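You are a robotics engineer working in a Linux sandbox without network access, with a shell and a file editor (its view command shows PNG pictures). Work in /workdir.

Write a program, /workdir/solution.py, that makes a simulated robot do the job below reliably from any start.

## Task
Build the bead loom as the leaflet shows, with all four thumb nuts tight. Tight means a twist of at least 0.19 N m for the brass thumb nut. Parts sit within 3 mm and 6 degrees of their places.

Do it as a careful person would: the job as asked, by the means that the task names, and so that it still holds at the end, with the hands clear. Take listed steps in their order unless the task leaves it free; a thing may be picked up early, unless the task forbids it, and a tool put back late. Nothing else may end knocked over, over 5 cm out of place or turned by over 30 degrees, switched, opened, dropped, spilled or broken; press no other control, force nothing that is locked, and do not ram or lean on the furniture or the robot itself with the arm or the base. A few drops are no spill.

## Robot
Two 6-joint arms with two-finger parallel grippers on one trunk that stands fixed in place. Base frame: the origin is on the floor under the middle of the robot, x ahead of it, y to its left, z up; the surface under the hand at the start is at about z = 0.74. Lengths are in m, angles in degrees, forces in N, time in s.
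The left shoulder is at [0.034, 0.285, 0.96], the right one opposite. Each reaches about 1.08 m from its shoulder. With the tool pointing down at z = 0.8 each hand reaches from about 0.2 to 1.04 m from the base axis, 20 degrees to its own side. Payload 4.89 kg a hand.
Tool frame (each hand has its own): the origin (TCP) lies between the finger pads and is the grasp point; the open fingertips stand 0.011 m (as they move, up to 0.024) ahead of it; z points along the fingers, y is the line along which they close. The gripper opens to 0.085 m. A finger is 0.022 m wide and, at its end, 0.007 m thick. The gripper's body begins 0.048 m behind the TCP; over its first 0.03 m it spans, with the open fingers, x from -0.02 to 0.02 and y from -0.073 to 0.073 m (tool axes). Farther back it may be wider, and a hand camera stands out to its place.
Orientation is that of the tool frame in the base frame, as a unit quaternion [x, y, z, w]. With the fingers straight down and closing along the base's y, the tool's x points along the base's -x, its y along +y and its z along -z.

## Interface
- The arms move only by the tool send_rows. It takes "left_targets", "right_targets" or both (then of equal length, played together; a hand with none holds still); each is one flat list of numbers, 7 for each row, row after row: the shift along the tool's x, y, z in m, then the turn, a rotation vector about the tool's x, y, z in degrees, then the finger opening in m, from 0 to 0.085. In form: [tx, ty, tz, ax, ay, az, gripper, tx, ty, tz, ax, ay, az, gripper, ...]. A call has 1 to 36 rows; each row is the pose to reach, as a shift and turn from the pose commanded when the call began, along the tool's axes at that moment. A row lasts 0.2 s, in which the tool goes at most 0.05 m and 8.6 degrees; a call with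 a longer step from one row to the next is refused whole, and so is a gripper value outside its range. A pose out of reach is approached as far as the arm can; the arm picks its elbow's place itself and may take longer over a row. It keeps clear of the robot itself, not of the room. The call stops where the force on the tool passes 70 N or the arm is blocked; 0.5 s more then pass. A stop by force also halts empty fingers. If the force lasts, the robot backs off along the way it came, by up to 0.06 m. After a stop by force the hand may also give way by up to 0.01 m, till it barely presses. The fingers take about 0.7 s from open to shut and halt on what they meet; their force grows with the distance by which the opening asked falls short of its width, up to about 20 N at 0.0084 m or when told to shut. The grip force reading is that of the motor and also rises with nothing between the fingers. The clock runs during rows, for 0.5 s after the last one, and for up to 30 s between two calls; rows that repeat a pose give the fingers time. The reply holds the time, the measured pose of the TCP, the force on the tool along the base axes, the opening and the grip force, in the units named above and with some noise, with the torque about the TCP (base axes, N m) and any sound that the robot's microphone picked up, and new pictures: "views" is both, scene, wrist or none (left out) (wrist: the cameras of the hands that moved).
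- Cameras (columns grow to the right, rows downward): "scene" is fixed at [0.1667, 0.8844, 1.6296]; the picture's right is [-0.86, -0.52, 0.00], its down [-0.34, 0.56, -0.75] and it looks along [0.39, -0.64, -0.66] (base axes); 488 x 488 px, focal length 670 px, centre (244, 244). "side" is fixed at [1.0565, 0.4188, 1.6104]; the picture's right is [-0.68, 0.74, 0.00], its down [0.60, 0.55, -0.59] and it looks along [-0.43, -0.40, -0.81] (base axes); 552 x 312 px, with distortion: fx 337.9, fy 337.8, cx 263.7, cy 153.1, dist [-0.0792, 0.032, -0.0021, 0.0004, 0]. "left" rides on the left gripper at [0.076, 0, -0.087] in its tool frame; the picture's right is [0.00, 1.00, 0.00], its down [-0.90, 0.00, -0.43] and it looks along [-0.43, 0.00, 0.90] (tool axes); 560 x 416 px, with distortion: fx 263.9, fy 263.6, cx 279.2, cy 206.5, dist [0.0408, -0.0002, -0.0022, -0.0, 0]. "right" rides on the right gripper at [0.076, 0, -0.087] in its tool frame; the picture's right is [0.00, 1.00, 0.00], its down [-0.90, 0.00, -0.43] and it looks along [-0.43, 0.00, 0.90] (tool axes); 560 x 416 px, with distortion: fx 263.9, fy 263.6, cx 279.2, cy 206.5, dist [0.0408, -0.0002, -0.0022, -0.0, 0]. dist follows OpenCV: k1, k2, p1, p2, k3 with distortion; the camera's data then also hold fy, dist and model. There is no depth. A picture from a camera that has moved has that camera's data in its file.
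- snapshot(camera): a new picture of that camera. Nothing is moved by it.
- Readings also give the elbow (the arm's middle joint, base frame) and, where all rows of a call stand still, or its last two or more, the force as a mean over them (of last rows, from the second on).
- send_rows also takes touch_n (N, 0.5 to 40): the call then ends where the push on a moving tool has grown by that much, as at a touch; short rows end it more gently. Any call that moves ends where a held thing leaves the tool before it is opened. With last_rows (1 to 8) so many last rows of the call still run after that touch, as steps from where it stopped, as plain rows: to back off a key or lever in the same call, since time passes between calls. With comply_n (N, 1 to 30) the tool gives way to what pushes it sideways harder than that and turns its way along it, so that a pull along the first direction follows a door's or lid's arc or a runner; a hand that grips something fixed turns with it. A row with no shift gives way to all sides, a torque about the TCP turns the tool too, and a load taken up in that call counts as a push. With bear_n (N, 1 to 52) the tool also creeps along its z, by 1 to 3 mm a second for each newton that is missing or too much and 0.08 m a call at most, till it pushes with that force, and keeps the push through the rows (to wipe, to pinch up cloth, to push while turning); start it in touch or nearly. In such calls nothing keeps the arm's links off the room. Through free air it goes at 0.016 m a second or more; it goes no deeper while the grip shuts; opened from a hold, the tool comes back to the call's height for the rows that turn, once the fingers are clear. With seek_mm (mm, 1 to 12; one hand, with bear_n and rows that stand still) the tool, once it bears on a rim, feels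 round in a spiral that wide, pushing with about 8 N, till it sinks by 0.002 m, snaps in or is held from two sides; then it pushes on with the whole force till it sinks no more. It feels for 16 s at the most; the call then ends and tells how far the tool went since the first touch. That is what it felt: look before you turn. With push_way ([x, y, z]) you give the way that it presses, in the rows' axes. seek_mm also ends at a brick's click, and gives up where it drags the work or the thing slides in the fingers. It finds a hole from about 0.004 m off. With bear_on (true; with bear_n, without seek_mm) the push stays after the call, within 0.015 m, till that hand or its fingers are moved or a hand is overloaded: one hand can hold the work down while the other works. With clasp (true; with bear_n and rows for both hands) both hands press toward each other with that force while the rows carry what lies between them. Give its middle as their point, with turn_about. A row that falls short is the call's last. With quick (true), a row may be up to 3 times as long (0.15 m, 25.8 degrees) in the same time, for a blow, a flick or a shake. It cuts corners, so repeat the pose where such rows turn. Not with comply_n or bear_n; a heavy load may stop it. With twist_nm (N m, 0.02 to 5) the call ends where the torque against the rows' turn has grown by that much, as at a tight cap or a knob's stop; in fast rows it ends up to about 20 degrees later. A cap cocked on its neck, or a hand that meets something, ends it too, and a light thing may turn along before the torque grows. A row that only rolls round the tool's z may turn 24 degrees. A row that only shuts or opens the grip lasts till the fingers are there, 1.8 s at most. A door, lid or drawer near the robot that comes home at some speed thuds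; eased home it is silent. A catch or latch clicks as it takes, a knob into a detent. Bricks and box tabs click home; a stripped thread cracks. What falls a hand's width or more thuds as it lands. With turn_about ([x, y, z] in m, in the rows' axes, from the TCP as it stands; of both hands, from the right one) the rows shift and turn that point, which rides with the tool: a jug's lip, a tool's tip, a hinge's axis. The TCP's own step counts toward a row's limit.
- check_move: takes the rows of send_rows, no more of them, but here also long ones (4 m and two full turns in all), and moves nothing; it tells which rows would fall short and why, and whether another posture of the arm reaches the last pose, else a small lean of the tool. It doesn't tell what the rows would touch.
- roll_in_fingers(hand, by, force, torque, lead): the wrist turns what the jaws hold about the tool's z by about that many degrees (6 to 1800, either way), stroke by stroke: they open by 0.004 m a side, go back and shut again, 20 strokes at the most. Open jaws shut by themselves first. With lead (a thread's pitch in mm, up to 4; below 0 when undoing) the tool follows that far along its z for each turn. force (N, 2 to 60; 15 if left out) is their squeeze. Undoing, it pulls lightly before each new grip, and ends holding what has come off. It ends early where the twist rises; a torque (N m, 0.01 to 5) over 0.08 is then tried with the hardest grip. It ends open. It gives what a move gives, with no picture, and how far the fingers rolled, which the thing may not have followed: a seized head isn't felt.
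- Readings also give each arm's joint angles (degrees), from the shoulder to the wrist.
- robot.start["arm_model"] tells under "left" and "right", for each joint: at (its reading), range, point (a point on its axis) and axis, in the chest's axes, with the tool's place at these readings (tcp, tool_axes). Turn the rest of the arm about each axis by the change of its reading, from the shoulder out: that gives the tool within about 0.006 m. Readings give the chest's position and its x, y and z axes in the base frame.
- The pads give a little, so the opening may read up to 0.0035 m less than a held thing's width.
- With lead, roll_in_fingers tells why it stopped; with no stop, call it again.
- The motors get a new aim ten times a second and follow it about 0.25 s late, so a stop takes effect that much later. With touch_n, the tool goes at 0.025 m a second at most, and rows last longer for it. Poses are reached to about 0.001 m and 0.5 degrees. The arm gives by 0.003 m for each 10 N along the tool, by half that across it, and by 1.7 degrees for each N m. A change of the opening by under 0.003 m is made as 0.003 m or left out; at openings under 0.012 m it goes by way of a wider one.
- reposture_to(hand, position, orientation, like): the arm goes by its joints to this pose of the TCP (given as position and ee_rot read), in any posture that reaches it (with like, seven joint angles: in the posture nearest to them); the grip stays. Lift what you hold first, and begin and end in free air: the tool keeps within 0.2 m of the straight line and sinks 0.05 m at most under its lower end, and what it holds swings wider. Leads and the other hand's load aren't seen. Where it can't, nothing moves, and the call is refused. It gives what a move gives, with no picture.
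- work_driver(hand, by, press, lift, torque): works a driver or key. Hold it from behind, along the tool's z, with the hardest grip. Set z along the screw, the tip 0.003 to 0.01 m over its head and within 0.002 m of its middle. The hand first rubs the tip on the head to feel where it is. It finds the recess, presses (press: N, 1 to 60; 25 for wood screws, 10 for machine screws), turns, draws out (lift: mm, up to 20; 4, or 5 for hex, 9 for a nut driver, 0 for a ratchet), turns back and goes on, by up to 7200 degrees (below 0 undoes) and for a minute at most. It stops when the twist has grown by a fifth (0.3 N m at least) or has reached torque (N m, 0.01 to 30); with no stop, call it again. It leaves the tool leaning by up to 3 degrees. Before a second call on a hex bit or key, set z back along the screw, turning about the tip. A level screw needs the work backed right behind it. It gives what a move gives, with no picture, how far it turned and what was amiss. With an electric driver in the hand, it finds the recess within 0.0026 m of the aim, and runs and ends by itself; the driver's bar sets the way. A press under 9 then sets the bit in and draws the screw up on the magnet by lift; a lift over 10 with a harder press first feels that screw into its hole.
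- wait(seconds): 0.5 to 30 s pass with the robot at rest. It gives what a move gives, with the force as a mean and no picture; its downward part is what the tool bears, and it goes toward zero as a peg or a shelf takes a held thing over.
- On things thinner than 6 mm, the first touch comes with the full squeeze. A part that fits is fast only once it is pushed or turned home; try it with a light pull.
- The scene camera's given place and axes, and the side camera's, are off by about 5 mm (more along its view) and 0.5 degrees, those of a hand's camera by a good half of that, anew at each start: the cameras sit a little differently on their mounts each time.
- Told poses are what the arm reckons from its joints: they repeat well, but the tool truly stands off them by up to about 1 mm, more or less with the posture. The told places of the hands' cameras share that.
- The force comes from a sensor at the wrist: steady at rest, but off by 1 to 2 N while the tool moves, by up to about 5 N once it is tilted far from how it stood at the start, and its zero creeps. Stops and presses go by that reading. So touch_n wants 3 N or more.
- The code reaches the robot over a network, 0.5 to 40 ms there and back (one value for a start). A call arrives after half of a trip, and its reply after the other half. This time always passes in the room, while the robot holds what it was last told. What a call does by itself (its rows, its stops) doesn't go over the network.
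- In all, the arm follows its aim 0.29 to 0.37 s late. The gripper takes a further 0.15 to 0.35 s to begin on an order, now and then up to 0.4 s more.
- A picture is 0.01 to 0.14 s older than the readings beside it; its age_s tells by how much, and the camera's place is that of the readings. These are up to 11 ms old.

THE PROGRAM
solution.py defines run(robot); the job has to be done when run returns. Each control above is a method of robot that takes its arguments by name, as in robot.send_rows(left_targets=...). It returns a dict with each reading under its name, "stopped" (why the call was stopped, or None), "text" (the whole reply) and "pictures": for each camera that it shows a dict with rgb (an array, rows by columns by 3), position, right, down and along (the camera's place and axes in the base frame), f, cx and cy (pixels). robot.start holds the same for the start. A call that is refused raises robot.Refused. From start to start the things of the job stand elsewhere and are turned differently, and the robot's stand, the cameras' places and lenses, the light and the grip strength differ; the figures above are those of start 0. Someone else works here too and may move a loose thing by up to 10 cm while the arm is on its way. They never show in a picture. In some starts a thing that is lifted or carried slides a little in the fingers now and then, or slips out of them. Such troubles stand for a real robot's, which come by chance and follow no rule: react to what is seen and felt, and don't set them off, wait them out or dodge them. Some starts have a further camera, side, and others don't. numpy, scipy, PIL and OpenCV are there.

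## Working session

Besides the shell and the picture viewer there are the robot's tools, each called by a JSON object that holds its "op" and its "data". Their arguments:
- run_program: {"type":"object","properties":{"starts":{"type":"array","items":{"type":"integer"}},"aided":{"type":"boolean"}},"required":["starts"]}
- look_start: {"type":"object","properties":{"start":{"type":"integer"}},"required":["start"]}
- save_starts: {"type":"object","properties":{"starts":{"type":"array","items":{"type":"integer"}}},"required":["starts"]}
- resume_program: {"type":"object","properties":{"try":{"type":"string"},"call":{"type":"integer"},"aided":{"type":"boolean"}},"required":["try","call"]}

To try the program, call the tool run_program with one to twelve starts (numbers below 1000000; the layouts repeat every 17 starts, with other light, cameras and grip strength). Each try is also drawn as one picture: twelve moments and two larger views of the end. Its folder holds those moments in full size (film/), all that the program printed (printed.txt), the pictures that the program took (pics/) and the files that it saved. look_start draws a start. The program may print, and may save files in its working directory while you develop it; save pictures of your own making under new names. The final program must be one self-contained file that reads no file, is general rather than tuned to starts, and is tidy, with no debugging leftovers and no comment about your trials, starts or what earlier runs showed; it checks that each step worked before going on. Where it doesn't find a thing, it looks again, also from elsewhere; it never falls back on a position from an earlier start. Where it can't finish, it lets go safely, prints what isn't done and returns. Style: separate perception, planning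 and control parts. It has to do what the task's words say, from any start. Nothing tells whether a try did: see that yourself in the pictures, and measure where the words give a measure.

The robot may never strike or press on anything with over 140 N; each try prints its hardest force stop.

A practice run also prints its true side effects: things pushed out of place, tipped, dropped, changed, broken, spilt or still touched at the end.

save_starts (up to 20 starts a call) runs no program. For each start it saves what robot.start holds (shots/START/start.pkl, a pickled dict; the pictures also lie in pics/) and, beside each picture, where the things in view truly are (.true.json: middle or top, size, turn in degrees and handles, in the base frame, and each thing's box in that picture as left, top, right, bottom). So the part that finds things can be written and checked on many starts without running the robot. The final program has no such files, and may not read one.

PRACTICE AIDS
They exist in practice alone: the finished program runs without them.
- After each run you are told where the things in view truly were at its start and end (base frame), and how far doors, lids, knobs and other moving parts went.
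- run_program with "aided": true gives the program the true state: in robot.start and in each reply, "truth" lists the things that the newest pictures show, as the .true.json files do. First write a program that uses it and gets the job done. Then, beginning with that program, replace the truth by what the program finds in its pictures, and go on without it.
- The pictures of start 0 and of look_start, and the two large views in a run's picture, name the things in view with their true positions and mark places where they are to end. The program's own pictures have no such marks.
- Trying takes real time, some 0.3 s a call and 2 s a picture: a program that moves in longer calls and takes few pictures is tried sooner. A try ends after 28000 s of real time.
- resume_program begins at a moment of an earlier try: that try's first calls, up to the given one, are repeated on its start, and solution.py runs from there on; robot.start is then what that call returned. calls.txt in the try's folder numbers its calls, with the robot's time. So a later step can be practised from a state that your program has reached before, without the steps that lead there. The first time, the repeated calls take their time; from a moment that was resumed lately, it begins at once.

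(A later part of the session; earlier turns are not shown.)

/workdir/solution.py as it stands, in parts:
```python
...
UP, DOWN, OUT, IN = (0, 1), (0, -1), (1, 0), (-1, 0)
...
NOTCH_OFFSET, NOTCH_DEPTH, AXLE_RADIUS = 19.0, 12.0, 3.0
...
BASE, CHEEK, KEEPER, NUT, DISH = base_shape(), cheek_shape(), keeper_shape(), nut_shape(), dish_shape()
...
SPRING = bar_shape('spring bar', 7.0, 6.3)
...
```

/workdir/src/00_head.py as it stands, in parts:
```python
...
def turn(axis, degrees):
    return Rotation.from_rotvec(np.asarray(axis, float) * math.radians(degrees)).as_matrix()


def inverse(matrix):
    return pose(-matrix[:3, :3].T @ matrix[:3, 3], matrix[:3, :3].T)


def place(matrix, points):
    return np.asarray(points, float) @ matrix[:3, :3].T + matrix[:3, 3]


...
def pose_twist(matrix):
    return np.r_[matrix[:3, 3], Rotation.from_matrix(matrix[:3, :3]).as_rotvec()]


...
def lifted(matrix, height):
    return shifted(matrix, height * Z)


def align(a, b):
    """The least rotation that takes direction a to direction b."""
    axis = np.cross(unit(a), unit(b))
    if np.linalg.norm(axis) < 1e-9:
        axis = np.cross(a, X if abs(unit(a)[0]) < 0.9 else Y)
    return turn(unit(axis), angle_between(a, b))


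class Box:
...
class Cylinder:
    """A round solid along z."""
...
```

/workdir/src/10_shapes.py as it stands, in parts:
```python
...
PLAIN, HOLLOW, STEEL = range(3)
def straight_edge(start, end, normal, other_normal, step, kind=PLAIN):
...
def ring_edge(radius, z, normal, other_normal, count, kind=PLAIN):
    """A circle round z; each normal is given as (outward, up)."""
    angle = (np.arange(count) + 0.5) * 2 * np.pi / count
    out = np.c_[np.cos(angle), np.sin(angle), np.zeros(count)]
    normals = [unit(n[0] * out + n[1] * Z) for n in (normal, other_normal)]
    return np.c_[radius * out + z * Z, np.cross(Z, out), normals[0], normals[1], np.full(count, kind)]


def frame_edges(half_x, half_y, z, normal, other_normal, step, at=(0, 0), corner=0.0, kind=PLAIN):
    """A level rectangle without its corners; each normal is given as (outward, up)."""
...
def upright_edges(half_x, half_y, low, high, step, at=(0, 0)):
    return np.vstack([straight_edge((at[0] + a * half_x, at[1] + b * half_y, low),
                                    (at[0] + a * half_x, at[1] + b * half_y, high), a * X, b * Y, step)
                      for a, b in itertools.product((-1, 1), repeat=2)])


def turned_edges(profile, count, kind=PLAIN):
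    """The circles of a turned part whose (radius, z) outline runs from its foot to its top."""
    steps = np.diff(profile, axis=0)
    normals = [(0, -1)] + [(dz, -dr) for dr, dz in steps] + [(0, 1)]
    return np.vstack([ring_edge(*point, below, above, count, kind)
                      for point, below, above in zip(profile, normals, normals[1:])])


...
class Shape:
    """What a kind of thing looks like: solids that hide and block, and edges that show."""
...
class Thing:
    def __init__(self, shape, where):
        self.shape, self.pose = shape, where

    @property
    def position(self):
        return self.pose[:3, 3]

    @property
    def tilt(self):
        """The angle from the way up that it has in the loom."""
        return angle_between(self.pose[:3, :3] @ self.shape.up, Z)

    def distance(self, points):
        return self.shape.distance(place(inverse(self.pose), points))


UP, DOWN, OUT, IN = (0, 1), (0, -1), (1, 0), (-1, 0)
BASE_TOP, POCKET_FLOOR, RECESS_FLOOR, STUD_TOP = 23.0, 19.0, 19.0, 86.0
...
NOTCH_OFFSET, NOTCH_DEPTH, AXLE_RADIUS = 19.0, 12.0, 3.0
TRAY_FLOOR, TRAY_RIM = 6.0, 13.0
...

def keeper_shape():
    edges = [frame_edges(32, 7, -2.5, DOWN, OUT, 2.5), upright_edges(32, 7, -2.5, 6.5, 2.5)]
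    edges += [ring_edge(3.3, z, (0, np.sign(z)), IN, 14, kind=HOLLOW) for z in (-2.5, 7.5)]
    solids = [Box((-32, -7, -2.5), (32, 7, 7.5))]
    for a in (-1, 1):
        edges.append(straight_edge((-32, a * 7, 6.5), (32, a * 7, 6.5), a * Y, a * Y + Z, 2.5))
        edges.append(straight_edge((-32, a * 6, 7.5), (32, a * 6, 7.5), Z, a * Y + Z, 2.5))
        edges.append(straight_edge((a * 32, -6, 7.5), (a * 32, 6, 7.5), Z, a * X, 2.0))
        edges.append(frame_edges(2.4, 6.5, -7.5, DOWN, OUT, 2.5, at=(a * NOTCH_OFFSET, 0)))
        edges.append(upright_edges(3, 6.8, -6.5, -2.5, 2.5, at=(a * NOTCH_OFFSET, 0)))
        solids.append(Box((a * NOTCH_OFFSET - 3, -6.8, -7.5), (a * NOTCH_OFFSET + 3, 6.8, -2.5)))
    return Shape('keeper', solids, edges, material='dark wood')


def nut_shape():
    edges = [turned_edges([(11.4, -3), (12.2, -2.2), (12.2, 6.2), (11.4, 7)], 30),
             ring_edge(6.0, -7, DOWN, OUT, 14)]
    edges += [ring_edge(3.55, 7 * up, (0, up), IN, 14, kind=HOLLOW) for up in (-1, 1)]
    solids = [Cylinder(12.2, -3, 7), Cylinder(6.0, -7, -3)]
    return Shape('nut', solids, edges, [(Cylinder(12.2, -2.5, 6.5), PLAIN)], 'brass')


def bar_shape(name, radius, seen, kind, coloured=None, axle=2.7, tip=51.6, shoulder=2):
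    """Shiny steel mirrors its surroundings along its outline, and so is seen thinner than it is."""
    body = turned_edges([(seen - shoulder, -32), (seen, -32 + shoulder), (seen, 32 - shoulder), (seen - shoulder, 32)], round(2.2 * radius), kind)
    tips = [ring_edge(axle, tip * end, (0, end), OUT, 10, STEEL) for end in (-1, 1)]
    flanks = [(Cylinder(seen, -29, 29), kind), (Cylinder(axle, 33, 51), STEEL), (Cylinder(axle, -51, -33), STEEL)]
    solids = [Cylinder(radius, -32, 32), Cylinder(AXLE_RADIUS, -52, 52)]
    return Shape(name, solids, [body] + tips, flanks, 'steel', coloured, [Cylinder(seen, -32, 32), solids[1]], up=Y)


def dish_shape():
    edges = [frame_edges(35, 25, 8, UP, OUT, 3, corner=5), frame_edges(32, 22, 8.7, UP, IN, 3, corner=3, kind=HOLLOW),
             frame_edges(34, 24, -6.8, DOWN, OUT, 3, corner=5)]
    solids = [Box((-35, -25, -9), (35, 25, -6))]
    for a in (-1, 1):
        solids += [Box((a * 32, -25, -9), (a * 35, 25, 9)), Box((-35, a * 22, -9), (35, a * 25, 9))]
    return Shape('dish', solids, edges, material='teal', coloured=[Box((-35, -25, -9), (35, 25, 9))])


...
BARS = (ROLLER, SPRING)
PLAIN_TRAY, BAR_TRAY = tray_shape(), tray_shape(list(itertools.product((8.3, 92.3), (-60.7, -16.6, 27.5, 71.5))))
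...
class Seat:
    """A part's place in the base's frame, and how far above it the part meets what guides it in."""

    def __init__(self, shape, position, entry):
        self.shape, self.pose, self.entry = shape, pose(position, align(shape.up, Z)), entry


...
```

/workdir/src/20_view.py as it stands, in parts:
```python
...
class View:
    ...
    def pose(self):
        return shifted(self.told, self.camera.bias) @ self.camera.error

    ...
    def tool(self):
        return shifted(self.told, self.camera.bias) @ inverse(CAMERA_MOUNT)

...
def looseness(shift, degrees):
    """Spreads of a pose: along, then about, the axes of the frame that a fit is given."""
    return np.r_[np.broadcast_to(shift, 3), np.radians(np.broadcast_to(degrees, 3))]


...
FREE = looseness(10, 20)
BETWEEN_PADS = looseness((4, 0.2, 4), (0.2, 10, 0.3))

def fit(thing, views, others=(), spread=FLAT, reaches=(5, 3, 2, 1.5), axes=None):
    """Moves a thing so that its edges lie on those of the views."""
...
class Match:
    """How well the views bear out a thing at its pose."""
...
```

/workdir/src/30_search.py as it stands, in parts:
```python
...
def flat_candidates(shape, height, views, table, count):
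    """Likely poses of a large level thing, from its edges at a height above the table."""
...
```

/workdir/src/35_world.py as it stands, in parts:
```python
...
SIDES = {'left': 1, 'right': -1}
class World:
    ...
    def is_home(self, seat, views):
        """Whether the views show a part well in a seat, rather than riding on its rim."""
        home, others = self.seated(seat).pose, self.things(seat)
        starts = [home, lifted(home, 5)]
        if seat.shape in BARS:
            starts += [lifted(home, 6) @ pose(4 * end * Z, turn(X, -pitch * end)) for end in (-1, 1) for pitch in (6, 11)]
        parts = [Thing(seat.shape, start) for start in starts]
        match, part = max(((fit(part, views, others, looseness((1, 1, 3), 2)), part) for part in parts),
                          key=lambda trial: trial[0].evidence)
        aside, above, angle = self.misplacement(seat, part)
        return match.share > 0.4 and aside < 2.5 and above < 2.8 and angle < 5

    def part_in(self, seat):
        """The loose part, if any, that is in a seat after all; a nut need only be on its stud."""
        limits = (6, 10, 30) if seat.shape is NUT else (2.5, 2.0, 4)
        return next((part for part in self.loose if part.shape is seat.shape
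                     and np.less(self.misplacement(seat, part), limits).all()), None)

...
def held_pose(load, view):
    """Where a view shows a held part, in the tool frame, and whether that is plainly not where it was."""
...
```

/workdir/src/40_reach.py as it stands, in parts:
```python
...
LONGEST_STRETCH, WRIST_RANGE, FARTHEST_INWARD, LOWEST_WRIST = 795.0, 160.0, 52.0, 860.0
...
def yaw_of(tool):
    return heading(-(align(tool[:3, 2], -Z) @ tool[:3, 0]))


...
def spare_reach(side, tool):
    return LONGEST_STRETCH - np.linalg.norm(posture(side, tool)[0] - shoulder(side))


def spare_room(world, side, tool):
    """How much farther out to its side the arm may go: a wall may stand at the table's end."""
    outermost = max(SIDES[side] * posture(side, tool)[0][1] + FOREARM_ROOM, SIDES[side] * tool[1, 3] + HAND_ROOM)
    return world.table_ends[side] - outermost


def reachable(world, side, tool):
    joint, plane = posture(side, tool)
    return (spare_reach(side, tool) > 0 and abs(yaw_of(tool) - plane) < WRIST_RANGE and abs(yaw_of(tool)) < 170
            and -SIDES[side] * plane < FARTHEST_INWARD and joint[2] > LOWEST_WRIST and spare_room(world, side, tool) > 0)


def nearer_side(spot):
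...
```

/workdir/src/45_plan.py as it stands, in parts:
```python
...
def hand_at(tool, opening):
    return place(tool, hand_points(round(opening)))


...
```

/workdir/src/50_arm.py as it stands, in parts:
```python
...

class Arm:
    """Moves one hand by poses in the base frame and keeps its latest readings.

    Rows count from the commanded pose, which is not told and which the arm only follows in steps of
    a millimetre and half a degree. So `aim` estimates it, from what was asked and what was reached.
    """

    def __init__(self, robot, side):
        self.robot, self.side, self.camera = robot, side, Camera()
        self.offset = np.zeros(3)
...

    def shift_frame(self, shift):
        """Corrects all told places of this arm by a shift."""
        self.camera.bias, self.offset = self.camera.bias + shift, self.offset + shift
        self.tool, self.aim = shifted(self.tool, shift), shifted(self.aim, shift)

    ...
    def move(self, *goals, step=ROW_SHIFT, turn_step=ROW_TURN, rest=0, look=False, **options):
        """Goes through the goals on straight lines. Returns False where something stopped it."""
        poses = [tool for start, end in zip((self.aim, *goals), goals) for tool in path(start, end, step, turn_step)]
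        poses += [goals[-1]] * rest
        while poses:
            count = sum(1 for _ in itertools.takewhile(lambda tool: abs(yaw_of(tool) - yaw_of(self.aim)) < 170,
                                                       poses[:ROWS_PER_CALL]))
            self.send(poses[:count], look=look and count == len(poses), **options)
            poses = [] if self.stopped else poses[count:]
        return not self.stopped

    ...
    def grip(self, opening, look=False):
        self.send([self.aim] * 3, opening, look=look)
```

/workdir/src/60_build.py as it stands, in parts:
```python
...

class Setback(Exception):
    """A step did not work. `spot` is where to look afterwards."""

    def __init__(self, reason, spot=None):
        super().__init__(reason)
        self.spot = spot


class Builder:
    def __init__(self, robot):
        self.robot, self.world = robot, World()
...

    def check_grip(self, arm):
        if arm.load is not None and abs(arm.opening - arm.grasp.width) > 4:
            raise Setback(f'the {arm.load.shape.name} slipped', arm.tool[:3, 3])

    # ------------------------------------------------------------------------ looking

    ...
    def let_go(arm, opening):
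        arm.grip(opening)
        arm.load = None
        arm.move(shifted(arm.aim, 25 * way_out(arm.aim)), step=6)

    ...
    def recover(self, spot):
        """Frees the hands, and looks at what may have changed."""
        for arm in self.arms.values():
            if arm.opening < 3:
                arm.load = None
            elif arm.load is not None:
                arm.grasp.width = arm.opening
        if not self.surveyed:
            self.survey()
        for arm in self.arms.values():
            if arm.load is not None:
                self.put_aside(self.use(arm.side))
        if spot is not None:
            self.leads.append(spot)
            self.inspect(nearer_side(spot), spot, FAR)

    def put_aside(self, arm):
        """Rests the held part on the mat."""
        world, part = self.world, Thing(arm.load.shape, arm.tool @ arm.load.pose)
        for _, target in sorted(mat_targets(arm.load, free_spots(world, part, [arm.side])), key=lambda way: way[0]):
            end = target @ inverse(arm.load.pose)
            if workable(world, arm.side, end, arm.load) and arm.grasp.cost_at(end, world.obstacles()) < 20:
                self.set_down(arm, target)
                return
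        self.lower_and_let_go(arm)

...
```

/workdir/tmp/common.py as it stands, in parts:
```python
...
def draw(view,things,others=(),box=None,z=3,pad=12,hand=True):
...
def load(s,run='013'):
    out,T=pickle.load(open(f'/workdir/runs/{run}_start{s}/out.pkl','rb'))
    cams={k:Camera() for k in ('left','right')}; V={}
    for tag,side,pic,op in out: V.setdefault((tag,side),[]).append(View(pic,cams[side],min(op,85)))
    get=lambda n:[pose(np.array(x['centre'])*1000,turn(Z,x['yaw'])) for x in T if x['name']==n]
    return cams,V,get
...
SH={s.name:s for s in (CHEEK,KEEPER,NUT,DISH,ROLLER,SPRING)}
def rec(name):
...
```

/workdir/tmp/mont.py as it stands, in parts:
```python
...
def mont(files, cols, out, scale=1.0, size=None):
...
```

```bash
cd /workdir && python3 - <<'E'
import re
def sub(f,a,b,n=1):
    s=open(f).read(); assert s.count(a)>=1,(f,a); 
    if n==1: assert s.count(a)==1,(f,a,s.count(a))
    open(f,'w').write(s.replace(a,b))
B='src/60_build.py'; A='src/50_arm.py'
sub(B,'''class Setback(Exception):
    """A step did not work. `spot` is where to look afterwards."""

    def __init__(self, reason, spot=None):
        super().__init__(reason)
        self.spot = spot


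''','')
sub(A,'''class Arm:
''','''class Setback(Exception):
    """A step did not work. `spot` is where to look afterwards."""

    def __init__(self, reason, spot=None):
        super().__init__(reason)
        self.spot = spot


class Arm:
''')
sub(A,'''    def shift_frame(self''','''    @property
    def slipped(self):
        return self.load is not None and abs(self.opening - self.grasp.width) > 4

    def shift_frame(self''')
sub(A,'''            poses = [] if self.stopped else poses[count:]
''','''            if self.slipped:
                raise Setback(f'the {self.load.shape.name} slipped', self.tool[:3, 3])
            poses = [] if self.stopped else poses[count:]
''')
sub(B,'''
    def check_grip(self, arm):
        if arm.load is not None and abs(arm.opening - arm.grasp.width) > 4:
            raise Setback(f'the {arm.load.shape.name} slipped', arm.tool[:3, 3])
''','')
s=open(B).read(); s=re.sub(r' +self\.check_grip\(arm\)\n','',s); open(B,'w').write(s)
sub(B,'''            if arm.opening < 3:
                arm.load = None
            elif arm.load is not None:
                arm.grasp.width = arm.opening
''','''            if arm.slipped:
                self.after_slip(arm)
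''')
sub(B,'''    def put_aside(self, arm):''','''    def after_slip(self, arm):
        """Low down the fingers may have closed on the loom, so they open; higher up they keep what they caught."""
        if hand_at(arm.tool, 0)[:, 2].min() < self.world.table + STUD_TOP + 5:
            self.let_go(arm, arm.grasp.opening)
            return
        arm.grip(0)
        arm.grasp.width = arm.opening
        if arm.opening < 3:
            arm.load = None

    def put_aside(self, arm):''')
S='src/10_shapes.py'
s=open(S).read(); i=s.index('def bar_shape'); j=s.index('def dish_shape')
s=s[:i]+'''def bar_shape(name, radius, seen, kind, coloured=None):
    """Shiny steel mirrors its surroundings along its outline, and so is seen thinner than it is."""
    body = turned_edges([(seen - 2, -32), (seen, -30), (seen, 30), (seen - 2, 32)], round(2.2 * radius), kind)
    tips = [ring_edge(2.7, 51.6 * end, (0, end), OUT, 10, STEEL) for end in (-1, 1)]
    flanks = [(Cylinder(seen, -29, 29), kind), (Cylinder(2.7, 33, 51), STEEL), (Cylinder(2.7, -51, -33), STEEL)]
    solids = [Cylinder(radius, -32, 32), Cylinder(AXLE_RADIUS, -52, 52)]
    return Shape(name, solids, [body] + tips, flanks, 'steel', coloured, [Cylinder(seen, -32, 32), solids[1]], up=Y)


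'''+s[j:]
open(S,'w').write(s)
E
awk 'length>120{print FILENAME": "FNR": "$0}' src/*.py; cat tmp/s2.out tmp/c2.out
```

```text
src/35_world.py: 41:         self.trays = [tray for score, tray in flat_candidates(PLAIN_TRAY, TRAY_RIM, views, self.table, 2) if score > 0.6]
src/35_world.py: 96:             starts += [lifted(home, 6) @ pose(4 * end * Z, turn(X, -pitch * end)) for end in (-1, 1) for pitch in (6, 11)]
src/40_reach.py: 61:             and -SIDES[side] * plane < FARTHEST_INWARD and joint[2] > LOWEST_WRIST and spare_room(world, side, tool) > 0)
start0 | 0.96 pad 0.93 z738.6 dyaw 0.2 [-1.1 -0.8 -1.1  0.1  0.   0.3] g1.1 d0.0 | 0.94 pad 0.90 z740.8 dyaw 0.1 [-0.2 -0.1  6.   0.1  0.1  0. ] g0.2 d0.0
start12 | 0.94 pad 0.91 z739.0 dyaw 0.0 [ 0.4 -0.6  1.6 -0.2 -0.3 -0.1] g0.6 d0.1 | 0.94 pad 0.86 z740.9 dyaw 0.1 [ 1.6 -1.8  2.5  0.2  0.1 -0.1] g0.6 d0.1
start13 | 0.93 pad 0.85 z739.3 dyaw -0.8 [ 2.3 -1.9  3.2  0.1 -0.1  0.2] g0.4 d0.1 | 0.92 pad 0.90 z740.2 dyaw -0.5 [ 3.1 -1.8  0.2  0.1  0.1  0.1] g0.5 d0.0
start5 | 0.94 pad 0.88 z739.0 dyaw -0.3 [-1.5  3.3  0.1 -0.1  0.1 -0.1] g0.5 d0.0 | 0.93 pad 0.96 z740.4 dyaw -0.1 [ 0.3 -0.6  1.6  0.1  0.1  0.3] g0.3 d0.0
start18 | 0.94 pad 0.91 z738.9 dyaw -0.1 [-1.6  2.1 -3.8  0.2  0.  -0.1] g0.7 d0.1 | 0.95 pad 0.91 z740.3 dyaw -0.3 [-0.3  2.7 -1.  -0.1 -0.1 -0.3] g0.5 d0.1
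start19 | 0.91 pad 0.93 z738.8 dyaw -0.0 [-3.   3.6  0.2 -0.2 -0.1  0.2] g0.2 d0.1 | 0.94 pad 0.88 z740.2 dyaw 0.0 [ 0.9  0.8 -3.3  0.2  0.2 -0.1] g0.6 d0.1
start20 | 0.92 pad 0.85 z738.8 dyaw -0.2 [-1.2 -0.  -3.2  0.1 -0.2 -0.1] g0.3 d0.0 | 0.94 pad 0.84 z740.5 dyaw -0.1 [ 0.4 -1.  -3.2  0.3  0.1  0.1] g0.5 d0.1
start21 | 0.95 pad 0.94 z739.1 dyaw 0.3 [ 2.4 -4.2 -2.5 -0.  -0.1 -0.1] g0.5 d0.0 | 0.94 pad 0.96 z740.2 dyaw 0.1 [-2.8 -0.6  1.5  0.2 -0.   0. ] g0.2 d0.0
start23 | 0.94 pad 0.87 z737.9 dyaw -0.4 [ 2.6  0.8 -3.4  0.2  0.2  0.1] g0.4 d0.0 | 0.95 pad 0.96 z739.4 dyaw -0.1 [ 0.7  1.9  6.8  0.1  0.2 -0.1] g0.8 d0.0
start24 | 0.95 pad 0.94 z738.7 dyaw 0.3 [-0.7 -3.  -1.8 -0.2 -0.   0.1] g0.8 d0.0 | 0.95 pad 0.94 z740.3 dyaw 0.4 [ 0.2  0.9 -1.7  0.1  0.1 -0.1] g0.6 d0.0
start25 | 0.93 pad 0.85 z738.0 dyaw -0.6 [-1.4  2.8 -1.5 -0.2 -0.5  0.2] g0.8 d0.1 | 0.97 pad 0.95 z740.3 dyaw -0.3 [ 2.5 -1.9  1.2  0.  -0.  -0.2] g0.5 d0.0
start26 | 0.95 pad 0.88 z738.9 dyaw -0.1 [ 1.6 -1.1 -1.3 -0.1  0.  -0.1] g0.4 d0.2 | 0.93 pad 0.95 z739.7 dyaw -0.2 [-0.1  2.4  3.   0.3 -0.  -0.3] g0.9 d0.1
start27 | 0.92 pad 0.88 z739.1 dyaw 0.1 [-5.5  2.   3.1  0.1 -0.1 -0.2] g0.3 d3.4 | 0.96 pad 0.93 z740.2 dyaw 0.3 [-1.1  0.4 -0.9  0.1  0.   0.2] g0.9 d0.1
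start28 | 0.94 pad 0.96 z739.1 dyaw 0.1 [2.2 2.6 3.1 0.3 0.1 0.1] g0.3 d0.0 | 0.92 pad 0.88 z740.3 dyaw 0.0 [-2.9  1.9 -2.1  0.1 -0.1 -0.5] g0.6 d0.1
start31 | 0.92 pad 0.89 z738.4 dyaw -0.0 [ 0.4  4.   3.5  0.2 -0.1 -0.2] g0.5 d0.1 | 0.93 pad 0.93 z740.6 dyaw 0.3 [ 1.8  1.7  2.6  0.1 -0.2  0. ] g0.4 d0.1
start32 | 0.94 pad 0.94 z738.3 dyaw -0.4 [ 1.2 -1.3 -0.5  0.2  0.  -0.3] g0.5 d0.1 | 0.95 pad 0.89 z740.3 dyaw -0.3 [ 4.   1.   1.2 -0.1 -0.1 -0.2] g0.5 d2.0
0.41799068450927734
```

```bash
cd /workdir && for r in runs/016_start{18,20,21,23,24,25,26,28,31,32}; do echo -n "$r: "; grep -h "inserted" $r/log.txt | awk '{print $(NF-1)}' | tr '\n' ' '; echo; done; grep -A14 "PLAN 9 " runs/016_start21/log.txt | cut -c1-170 | head -30
```

```text
runs/016_start18: 4 4 4 4 4 4 4 4 4 4 4 4 4 5 5 4 4 
runs/016_start20: 5 4 4 4 4 4 4 4 4 4 4 4 5 4 4 4 
runs/016_start21: 4 4 5 4 4 4 4 4 4 4 4 4 4 4 4 4 4 
runs/016_start23: 4 4 4 5 4 4 9 4 4 4 4 8 4 4 4 4 4 
runs/016_start24: 4 4 4 4 6 4 4 4 4 4 4 4 4 4 4 4 4 
runs/016_start25: 4 4 6 6 4 4 4 4 4 4 4 5 4 4 4 4 4 
runs/016_start26: 4 5 4 5 4 6 4 4 4 4 4 4 4 13 4 4 4 
runs/016_start28: 4 4 4 5 4 4 4 4 4 4 4 4 4 4 4 4 4 
runs/016_start31: 5 4 4 4 6 4 4 4 4 4 4 4 4 4 4 4 4 
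runs/016_start32: 5 4 4 4 5 4 4 4 4 4 5 4 4 4 4 4 19 
[  637 #215] PLAN 9 keeper left seat cost 11.3 lean 15 w 64 open 78 yaw 0 tilt 0 at [748.8 335.6 752.6] truth-est [ 0.2 -0.6  0.4] yaw -90.0 tilt 0
[  648 #218]  hover True [0.1 0.1 0.1] 0.83
[  653 #220]  held  [-1.3 -0.   1.5] pitch -0.1 0.56->0.62 w 64.0 truth-est [ 0.1 -0.8  0.3] yaw -90.0 tilt 0
[  658 #222]    . [-105.5  -38.7  110.7] yaw -4.9 F [0.  0.5 0.4] Tz -0.02 w 64.0 
[  660 #223]    . [-104.7  -40.2  102.2] yaw -4.8 F [0.1 0.3 0.5] Tz 0.01 w 64.0 
[  660 #223]  held  [-0.2 -0.   0.2] pitch 0.5 0.67->0.67 w 64.0 truth-est [-2.6 -0.8  1.9] yaw -95.0 tilt 0
[  661 #224]    . [-104.9  -40.3   93. ] yaw -4.9 F [0.1 0.5 0.7] Tz -0.01 w 64.0 
[  664 #225]    . [-104.9  -40.    67.8] yaw -4.9 F [0.3 0.4 1.6] Tz -0.01 w 64.0  the force on the tool changed by as much as was a
[  664 #225]  inserted 0.3 in 4 calls
[  682 #232]  SEATED 9 True 0.72 [ 0.2 -0.4  2.2] truth-est [-1.  -0.6  0.5] yaw -95.0 tilt 0
[  692 #235]  inspect [806.8 335.6] 120 missing [] 1s
[  692 #235] PLAN 10 keeper left seat cost 1.0 lean 0 w 64 open 78 yaw -0 tilt 0 at [806.8 335.5 752.6] truth-est [ 0.2 -0.5  0.4] yaw -90.0 tilt 0
[  702 #238]  hover True [-0.  0.  0.] 0.87
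[  707 #240]  held  [-1.4 -0.1  1.7] pitch -0.4 0.56->0.64 w 64.0 truth-est [ 0.2 -0.8  1.4] yaw -90.0 tilt 0
[  712 #242]    . [-105.3   41.   113.7] yaw -4.8 F [-0.1  0.1  0. ] Tz 0.0 w 64.0 
```

```bash
cd /workdir && cat > tmp/h2.py <<'E'
exec(open('/workdir/tmp/common.py').read())
ims=[]
for run in ('016_start21','016_start20','016_start24'):
    k0=0
    for tag,n,V,T,k in rec(run):
        if tag=='held' and k['load'][0]=='keeper':
            v=V[0]; load=Thing(KEEPER,k['load'][1])
            if k0==0: first=load
            if k0<2: ims.append(draw(v,[Thing(KEEPER,v.tool@first.pose)],z=5,pad=6))
            k0+=1
mont(ims,2,'/workdir/tmp/m.png')
E
OMP_NUM_THREADS=1 python3 tmp/h2.py; cat tmp/s2.out
```

```text
start0 5[0.2 1.7 1.4] 6[0.6 2.  1.8]
start12 6[0.8 1.8 0.4] 13[ 0.1 -0.1  2.5]
start13 4[1.1 2.5 3.5] 5[1.  2.1 0.9] 6[0.8 2.  1.4]
start5 6[0.6 1.6 0.6]
start18 6[0.6 1.7 0.8] 9[0.1 1.2 3.3] 10[0.8 0.1 2.7]
start19 6[1.7 2.5 0.4]
start20 5[1.  2.  0.4] 6[0.7 2.3 0.6]
start21
start23 5[0.7 2.3 1.3] 6 NOT[ 4.5  9.8 10.1]
start24 5[1.3 1.7 0.1] 6[1.  1.8 0.1]
start25
start26 6[0.6 2.4 0.6]
start27
start28 5[1.2 2.3 1.3]
start31 5[0.7 1.7 0.1] 6[0.3 2.1 0.6]
start32 5[0.9 2.4 2.8] 6[1.7 0.6 0.7] 7[1.6 0.1 0.9]
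```

View /workdir/tmp/m.png

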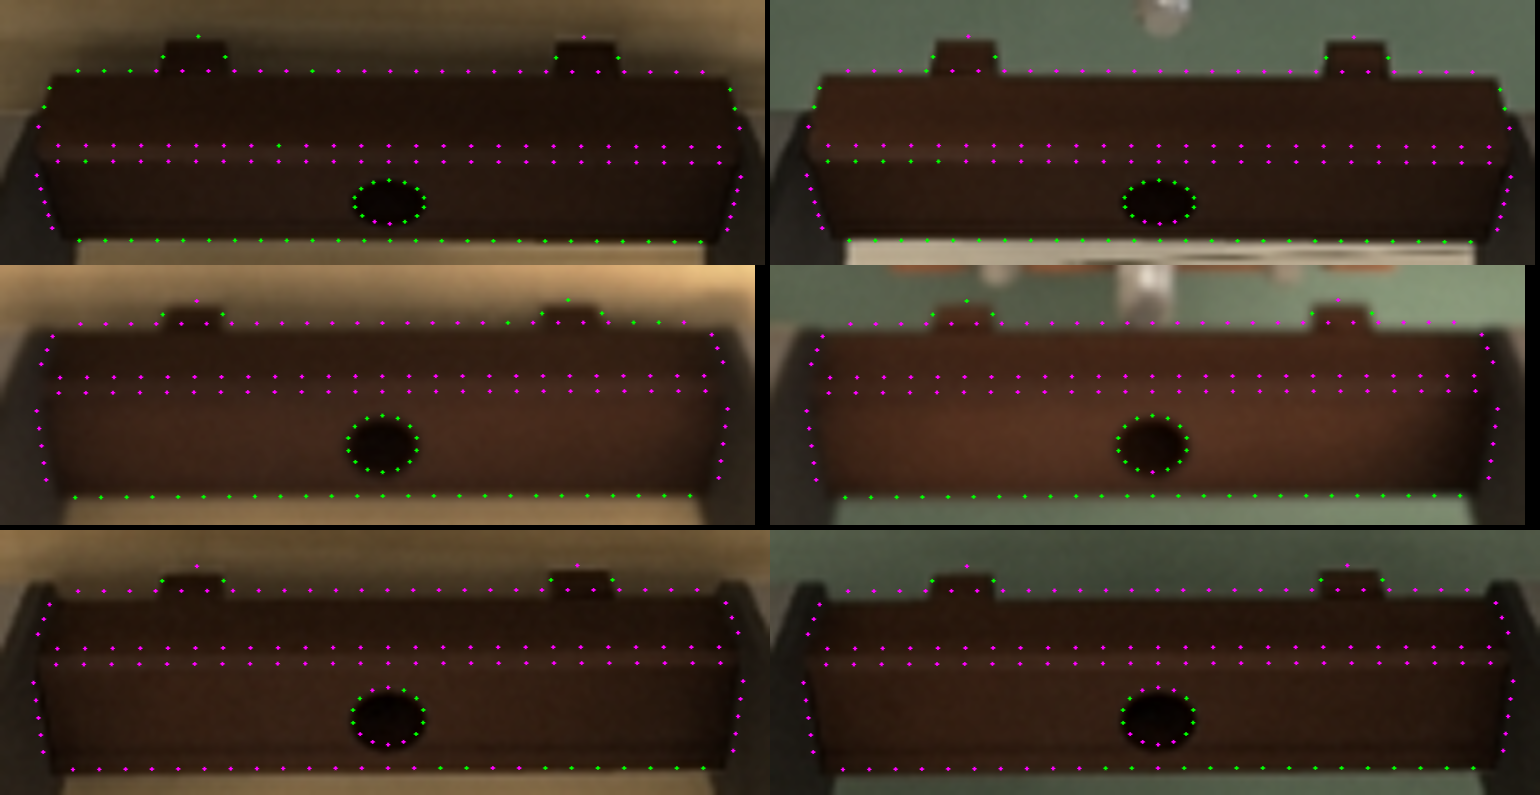

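```bash
cd /workdir && cat > tmp/h3.py <<'E'
exec(open('/workdir/tmp/common.py').read())
def ks(ch,ly,lz,lx=2.4,uy=6.8):
    edges = [upright_edges(32, 7, -2.5+ch, 6.5, 2.5)]
    edges += [ring_edge(3.3, z, (0, np.sign(z)), IN, 14, kind=HOLLOW) for z in (-2.5, 7.5)]
    for a in (-1, 1):
        for z,up,c in ((7.5,1,1),(-2.5,-1,ch)):
            edges.append(straight_edge((-32, a * 7, z-up*c), (32, a * 7, z-up*c), a * Y, a * Y + up*Z, 2.5))
            edges.append(straight_edge((-32, a * (7-c), z), (32, a * (7-c), z), up*Z, a * Y + up*Z, 2.5))
            edges.append(straight_edge((a * 32, -6, z), (a * 32, 6, z), up*Z, a * X, 2.0))
        edges.append(frame_edges(lx, ly, lz, DOWN, OUT, 2.5, at=(a * NOTCH_OFFSET, 0)))
        edges.append(upright_edges(3, uy, -6.5, -2.5, 2.5, at=(a * NOTCH_OFFSET, 0)))
    return Shape('keeper', KEEPER.solids, edges, material='dark wood')
D=[]
for run in ('016_start21','016_start20','016_start24','016_start18','016_start25','016_start26'):
    k0=0
    for tag,n,V,T,k in rec(run):
        if tag=='held' and k['load'][0]=='keeper':
            if k0%2==0: first=k['load'][1]
            D.append((V[0],first)); k0+=1
for nm,S in [('old',KEEPER)]+[(p,ks(*p)) for p in ((1,6.5,-7.5),(1,6,-7.5,2.4,6.3),(1,5.5,-7.5,2.4,6),(0.7,6,-7.5,2.4,6.3),(1.3,6,-7.5,2.4,6.3))]:
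    R=[]
    for v,H in D:
        p=Thing(S,v.tool@H); s0=Match(p,[v]).share; m=fit(p,[v],(),BETWEEN_PADS,(6,3,2,1.5),v.tool[:3,:3]); R.append(np.r_[s0,m.share,(inverse(v.tool)@p.pose)[:3,3]-H[:3,3]])
    R=np.array(R); print(nm,np.median(R,0),R.std(0))
E
OMP_NUM_THREADS=1 python3 tmp/h3.py
```

```text
old [ 0.46  0.7  -1.52 -0.01  1.53] [0.11 0.04 0.37 0.05 0.61]
(1, 6.5, -7.5) [ 0.6   0.67 -0.49 -0.    0.52] [0.13 0.04 0.53 0.03 0.82]
(1, 6, -7.5, 2.4, 6.3) [ 0.61  0.67  0.01 -0.   -0.14] [0.13 0.04 0.75 0.03 1.05]
(1, 5.5, -7.5, 2.4, 6) [ 0.6   0.66  0.29 -0.01 -0.52] [0.13 0.04 0.82 0.03 1.15]
(0.7, 6, -7.5, 2.4, 6.3) [ 0.58  0.69 -0.62 -0.01  0.56] [0.13 0.04 0.57 0.04 0.83]
(1.3, 6, -7.5, 2.4, 6.3) [ 0.58  0.64  0.52  0.   -0.56] [0.13 0.04 1.05 0.03 1.39]
```

```bash
cd /workdir && python3 - <<'E'
def sub(f,a,b):
    s=open(f).read(); assert s.count(a)==1,(f,a,s.count(a)); open(f,'w').write(s.replace(a,b))
S='src/10_shapes.py'; W='src/35_world.py'
s=open(S).read(); i=s.index('def keeper_shape'); j=s.index('def nut_shape')
s=s[:i]+'''def keeper_shape():
    edges = [upright_edges(32, 7, -1.5, 6.5, 2.5)]
    for z, up in ((7.5, 1), (-2.5, -1)):
        edges.append(ring_edge(3.3, z, (0, up), IN, 14, kind=HOLLOW))
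        for a in (-1, 1):
            edges += [straight_edge((-32, a * 7, z - up), (32, a * 7, z - up), a * Y, a * Y + up * Z, 2.5),
                      straight_edge((-32, a * 6, z), (32, a * 6, z), up * Z, a * Y + up * Z, 2.5),
                      straight_edge((a * 32, -6, z), (a * 32, 6, z), up * Z, a * X, 2.0)]
    solids = [Box((-32, -7, -2.5), (32, 7, 7.5))]
    for lug in (-NOTCH_OFFSET, NOTCH_OFFSET):
        edges += [frame_edges(2.4, 6, -7.5, DOWN, OUT, 2.5, at=(lug, 0)),
                  upright_edges(3, 6.3, -6.5, -2.5, 2.5, at=(lug, 0))]
        solids.append(Box((lug - 3, -6.5, -7.5), (lug + 3, 6.5, -2.5)))
    return Shape('keeper', solids, edges, material='dark wood')


'''+s[j:]
open(S,'w').write(s)
sub(S,'''    """A part's place in the base's frame, and how far above it the part meets what guides it in."""

    def __init__(self, shape, position, entry):
        self.shape, self.pose, self.entry = shape, pose(position, align(shape.up, Z)), entry
''','''    """A part's place in the base's frame.

    The part meets what guides it in at `entry` above it, and does not ride on a rim while under `leeway` above it.
    """

    def __init__(self, shape, position, entry):
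        self.shape, self.pose, self.entry = shape, pose(position, align(shape.up, Z)), entry
        self.leeway = 4.2 if shape in BARS else 2.8
''')
sub(W,"aside < 2.5 and above < 2.8 and angle < 5","aside < 2.5 and above < seat.leeway and angle < 5")
sub(W,"else (2.5, 2.0, 4)","else (2.5, seat.leeway - 0.8, 4)")
sub(W,'''        self.trays = [tray for score, tray in flat_candidates(PLAIN_TRAY, TRAY_RIM, views, self.table, 2) if score > 0.6]
''','''        trays = flat_candidates(PLAIN_TRAY, TRAY_RIM, views, self.table, 2)
        self.trays = [tray for score, tray in trays if score > 0.6]
''')
sub(W,'''            starts += [lifted(home, 6) @ pose(4 * end * Z, turn(X, -pitch * end)) for end in (-1, 1) for pitch in (6, 11)]
''','''            starts += [lifted(home, 6) @ pose(4 * end * Z, turn(X, -pitch * end))
                       for end, pitch in itertools.product((-1, 1), (6, 11))]
''')
sub('src/40_reach.py','''    return (spare_reach(side, tool) > 0 and abs(yaw_of(tool) - plane) < WRIST_RANGE and abs(yaw_of(tool)) < 170
            and -SIDES[side] * plane < FARTHEST_INWARD and joint[2] > LOWEST_WRIST and spare_room(world, side, tool) > 0)
''','''    return (spare_reach(side, tool) > 0 and abs(yaw_of(tool) - plane) < WRIST_RANGE and abs(yaw_of(tool)) < 170
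            and -SIDES[side] * plane < FARTHEST_INWARD and joint[2] > LOWEST_WRIST
            and spare_room(world, side, tool) > 0)
''')
sub('src/20_view.py',"BETWEEN_PADS = looseness((4, 0.2, 4), (0.2, 10, 0.3))","BETWEEN_PADS = looseness((0.2, 0.2, 4), (0.2, 10, 0.3))")
E
cat > tmp/h4.py <<'E'
# replay of pick picture -> hover picture slide decisions
exec(open('/workdir/tmp/common.py').read())
TN={'cheek': 'loom cheek', 'keeper': 'axle keeper', 'dish': 'bead dish', 'spring bar': 'spring bar', 'roller': 'warp roller', 'nut': 'brass thumb nut'}
def tr(T,name,v,p):
    c=[np.array(x['centre'])*1000 for x in T if x['name']==TN[name]]; c=min(c,key=lambda q:np.linalg.norm(q-place(v.tool,p)),default=np.zeros(3)); return place(inverse(v.tool),c)
for run in sorted(glob.glob(sys.argv[1])):
    if run.endswith('27'): continue
    prev=None; line=run[5:]; sh={}
    for tag,n,V,T,k in rec(run[5:]):
        if tag=='held':
            v=V[0]; S=SH[k['load'][0]]
            if prev=='hover':
                H0=k['load'][1]; seen=Thing(S,held_pose(Thing(S,H0),v)[0]); t0=tr(T,S.name,v,H0[:3,3]); cur=t0
            else:
                H,slid=held_pose(seen,v); t1=tr(T,S.name,v,H0[:3,3]); dt=t1-cur; ok=np.linalg.norm(t1-H0[:3,3])<15
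                sh.setdefault(S.name,[]).append(Match(Thing(S,v.tool@H),[v]).share)
                if slid or ok and np.linalg.norm(dt)>1.9:
                    line+=f"\n   #{n} {S.name} {'SLID' if slid else 'no  '} {np.round(H[:3,3]-seen.position,1)} p{math.degrees(pose_twist(H@inverse(seen.pose))[4]):.1f} true {np.round(dt,1) if ok else '?'}"
                if slid: seen.pose=H; cur=t1
        prev=tag
    print(line,'\n      ',{k:round(min(x),2) for k,x in sh.items()},flush=True)
E
export OMP_NUM_THREADS=1; (python3 tmp/h4.py 'runs/016_start[13]*' > tmp/o1.txt &  python3 tmp/h4.py 'runs/016_start2*' > tmp/o2.txt; wait); cat tmp/o1.txt tmp/o2.txt
```

```text
016_start18 
       {'cheek': np.float64(0.79), 'dish': np.float64(0.52), 'spring bar': np.float64(0.45), 'roller': np.float64(0.68), 'keeper': np.float64(0.66), 'nut': np.float64(0.78)}
016_start19 
       {'cheek': np.float64(0.81), 'dish': np.float64(0.53), 'spring bar': np.float64(0.35), 'roller': np.float64(0.67), 'keeper': np.float64(0.67), 'nut': np.float64(0.82)}
016_start31
   #81 cheek SLID [ 0.1 -0.   3.5] p0.8 true [0.1 0.1 3.3]
   #122 dish no   [-0.2  0.2 -0.3] p0.5 true [-0.3 -2.6  0.7]
   #164 spring bar no   [ 3.   0.1 -3.5] p0.9 true [-2.9 -0.6 -0.2]
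   #265 keeper SLID [-0.4  0.   2.5] p0.1 true [-0.2  0.5  1.4]
   #516 nut no   [-0. -0.  0.] p1.1 true [ 2.2 -1.  -0.3]
   #610 nut no   [ 0.  -0.  -0.3] p-0.1 true [ 1.  -3.5  0.2] 
       {'cheek': np.float64(0.77), 'dish': np.float64(0.45), 'spring bar': np.float64(0.28), 'roller': np.float64(0.6), 'keeper': np.float64(0.63), 'nut': np.float64(0.81)}
016_start32
   #491 nut no   [ 0.  -0.2  0.3] p5.5 true [-1.3  0.6 -1.4] 
       {'cheek': np.float64(0.85), 'dish': np.float64(0.5), 'spring bar': np.float64(0.41), 'roller': np.float64(0.67), 'keeper': np.float64(0.63), 'nut': np.float64(0.65)}
016_start20 
       {'cheek': np.float64(0.75), 'spring bar': np.float64(0.33), 'roller': np.float64(0.55), 'keeper': np.float64(0.6), 'nut': np.float64(0.76)}
016_start21 
       {'cheek': np.float64(0.87), 'dish': np.float64(0.47), 'spring bar': np.float64(0.42), 'roller': np.float64(0.62), 'keeper': np.float64(0.63), 'nut': np.float64(0.74)}
016_start23
   #302 keeper SLID [-0.2  0.1 -0.7] p0.5 true [-0.   0.7 -0.8]
   #322 keeper SLID [-0.2 -0.   1.3] p0.2 true [-0.3  0.1  0.9]
   #434 nut SLID [-0.  -0.1 -1. ] p-0.0 true [ 1.   0.2 -0.4] 
       {'cheek': np.float64(0.82), 'dish': np.float64(0.53), 'spring bar': np.float64(0.44), 'roller': np.float64(0.69), 'keeper': np.float64(0.69), 'nut': np.float64(0.78)}
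016_start24 
       {'cheek': np.float64(0.78), 'dish': np.float64(0.53), 'spring bar': np.float64(0.35), 'roller': np.float64(0.7), 'keeper': np.float64(0.61), 'nut': np.float64(0.73)}
016_start25 
       {'cheek': np.float64(0.83), 'dish': np.float64(0.45), 'spring bar': np.float64(0.4), 'roller': np.float64(0.68), 'keeper': np.float64(0.64), 'nut': np.float64(0.73)}
016_start26
   #534 nut no   [ 0.1 -0.  -0.3] p0.7 true [-1.9 -0.3 -0.1]
   #633 nut SLID [-0.8  0.1 -0.3] p-7.9 true ? 
       {'cheek': np.float64(0.88), 'dish': np.float64(0.53), 'spring bar': np.float64(0.38), 'roller': np.float64(0.61), 'keeper': np.float64(0.64), 'nut': np.float64(0.65)}
016_start28 
       {'cheek': np.float64(0.83), 'dish': np.float64(0.48), 'spring bar': np.float64(0.35), 'roller': np.float64(0.6), 'keeper': np.float64(0.66), 'nut': np.float64(0.79)}
```

```bash
cd /workdir && cat > tmp/h2.py <<'E'
exec(open('/workdir/tmp/common.py').read())
ims=[]
for run in ('016_start31','016_start20','016_start23'):
    k0=0
    for tag,n,V,T,k in rec(run):
        if tag=='held' and k['load'][0]=='spring bar':
            v=V[0]; load=Thing(SPRING,k['load'][1])
            if k0%2==0: first=load
            if k0 in (2,3): ims.append(draw(v,[Thing(SPRING,v.tool@first.pose)],z=3,box=(200,100,360,416))); print(run,n,first.pose[:3].round(1).tolist())
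            k0+=1
mont(ims,6,'/workdir/tmp/m.png')
E
OMP_NUM_THREADS=1 python3 tmp/h2.py
```

```text
016_start31 161 [[-0.0, -0.0, 1.0, 10.4], [-1.0, -0.0, 0.0, -0.0], [-0.0, -1.0, 0.0, 17.6]]
016_start31 164 [[-0.0, -0.0, 1.0, 10.4], [-1.0, -0.0, 0.0, -0.0], [-0.0, -1.0, 0.0, 17.6]]
016_start20 177 [[0.0, 0.0, -1.0, 10.4], [1.0, -0.0, -0.0, 0.0], [0.0, -1.0, 0.0, 19.7]]
016_start20 180 [[0.0, 0.0, -1.0, 10.4], [1.0, -0.0, -0.0, 0.0], [0.0, -1.0, 0.0, 19.7]]
016_start23 174 [[-0.0, -0.0, -1.0, -21.2], [1.0, -0.0, 0.0, -0.0], [0.0, -1.0, 0.0, 17.7]]
016_start23 177 [[-0.0, -0.0, -1.0, -21.2], [1.0, -0.0, 0.0, -0.0], [0.0, -1.0, 0.0, 17.7]]
```

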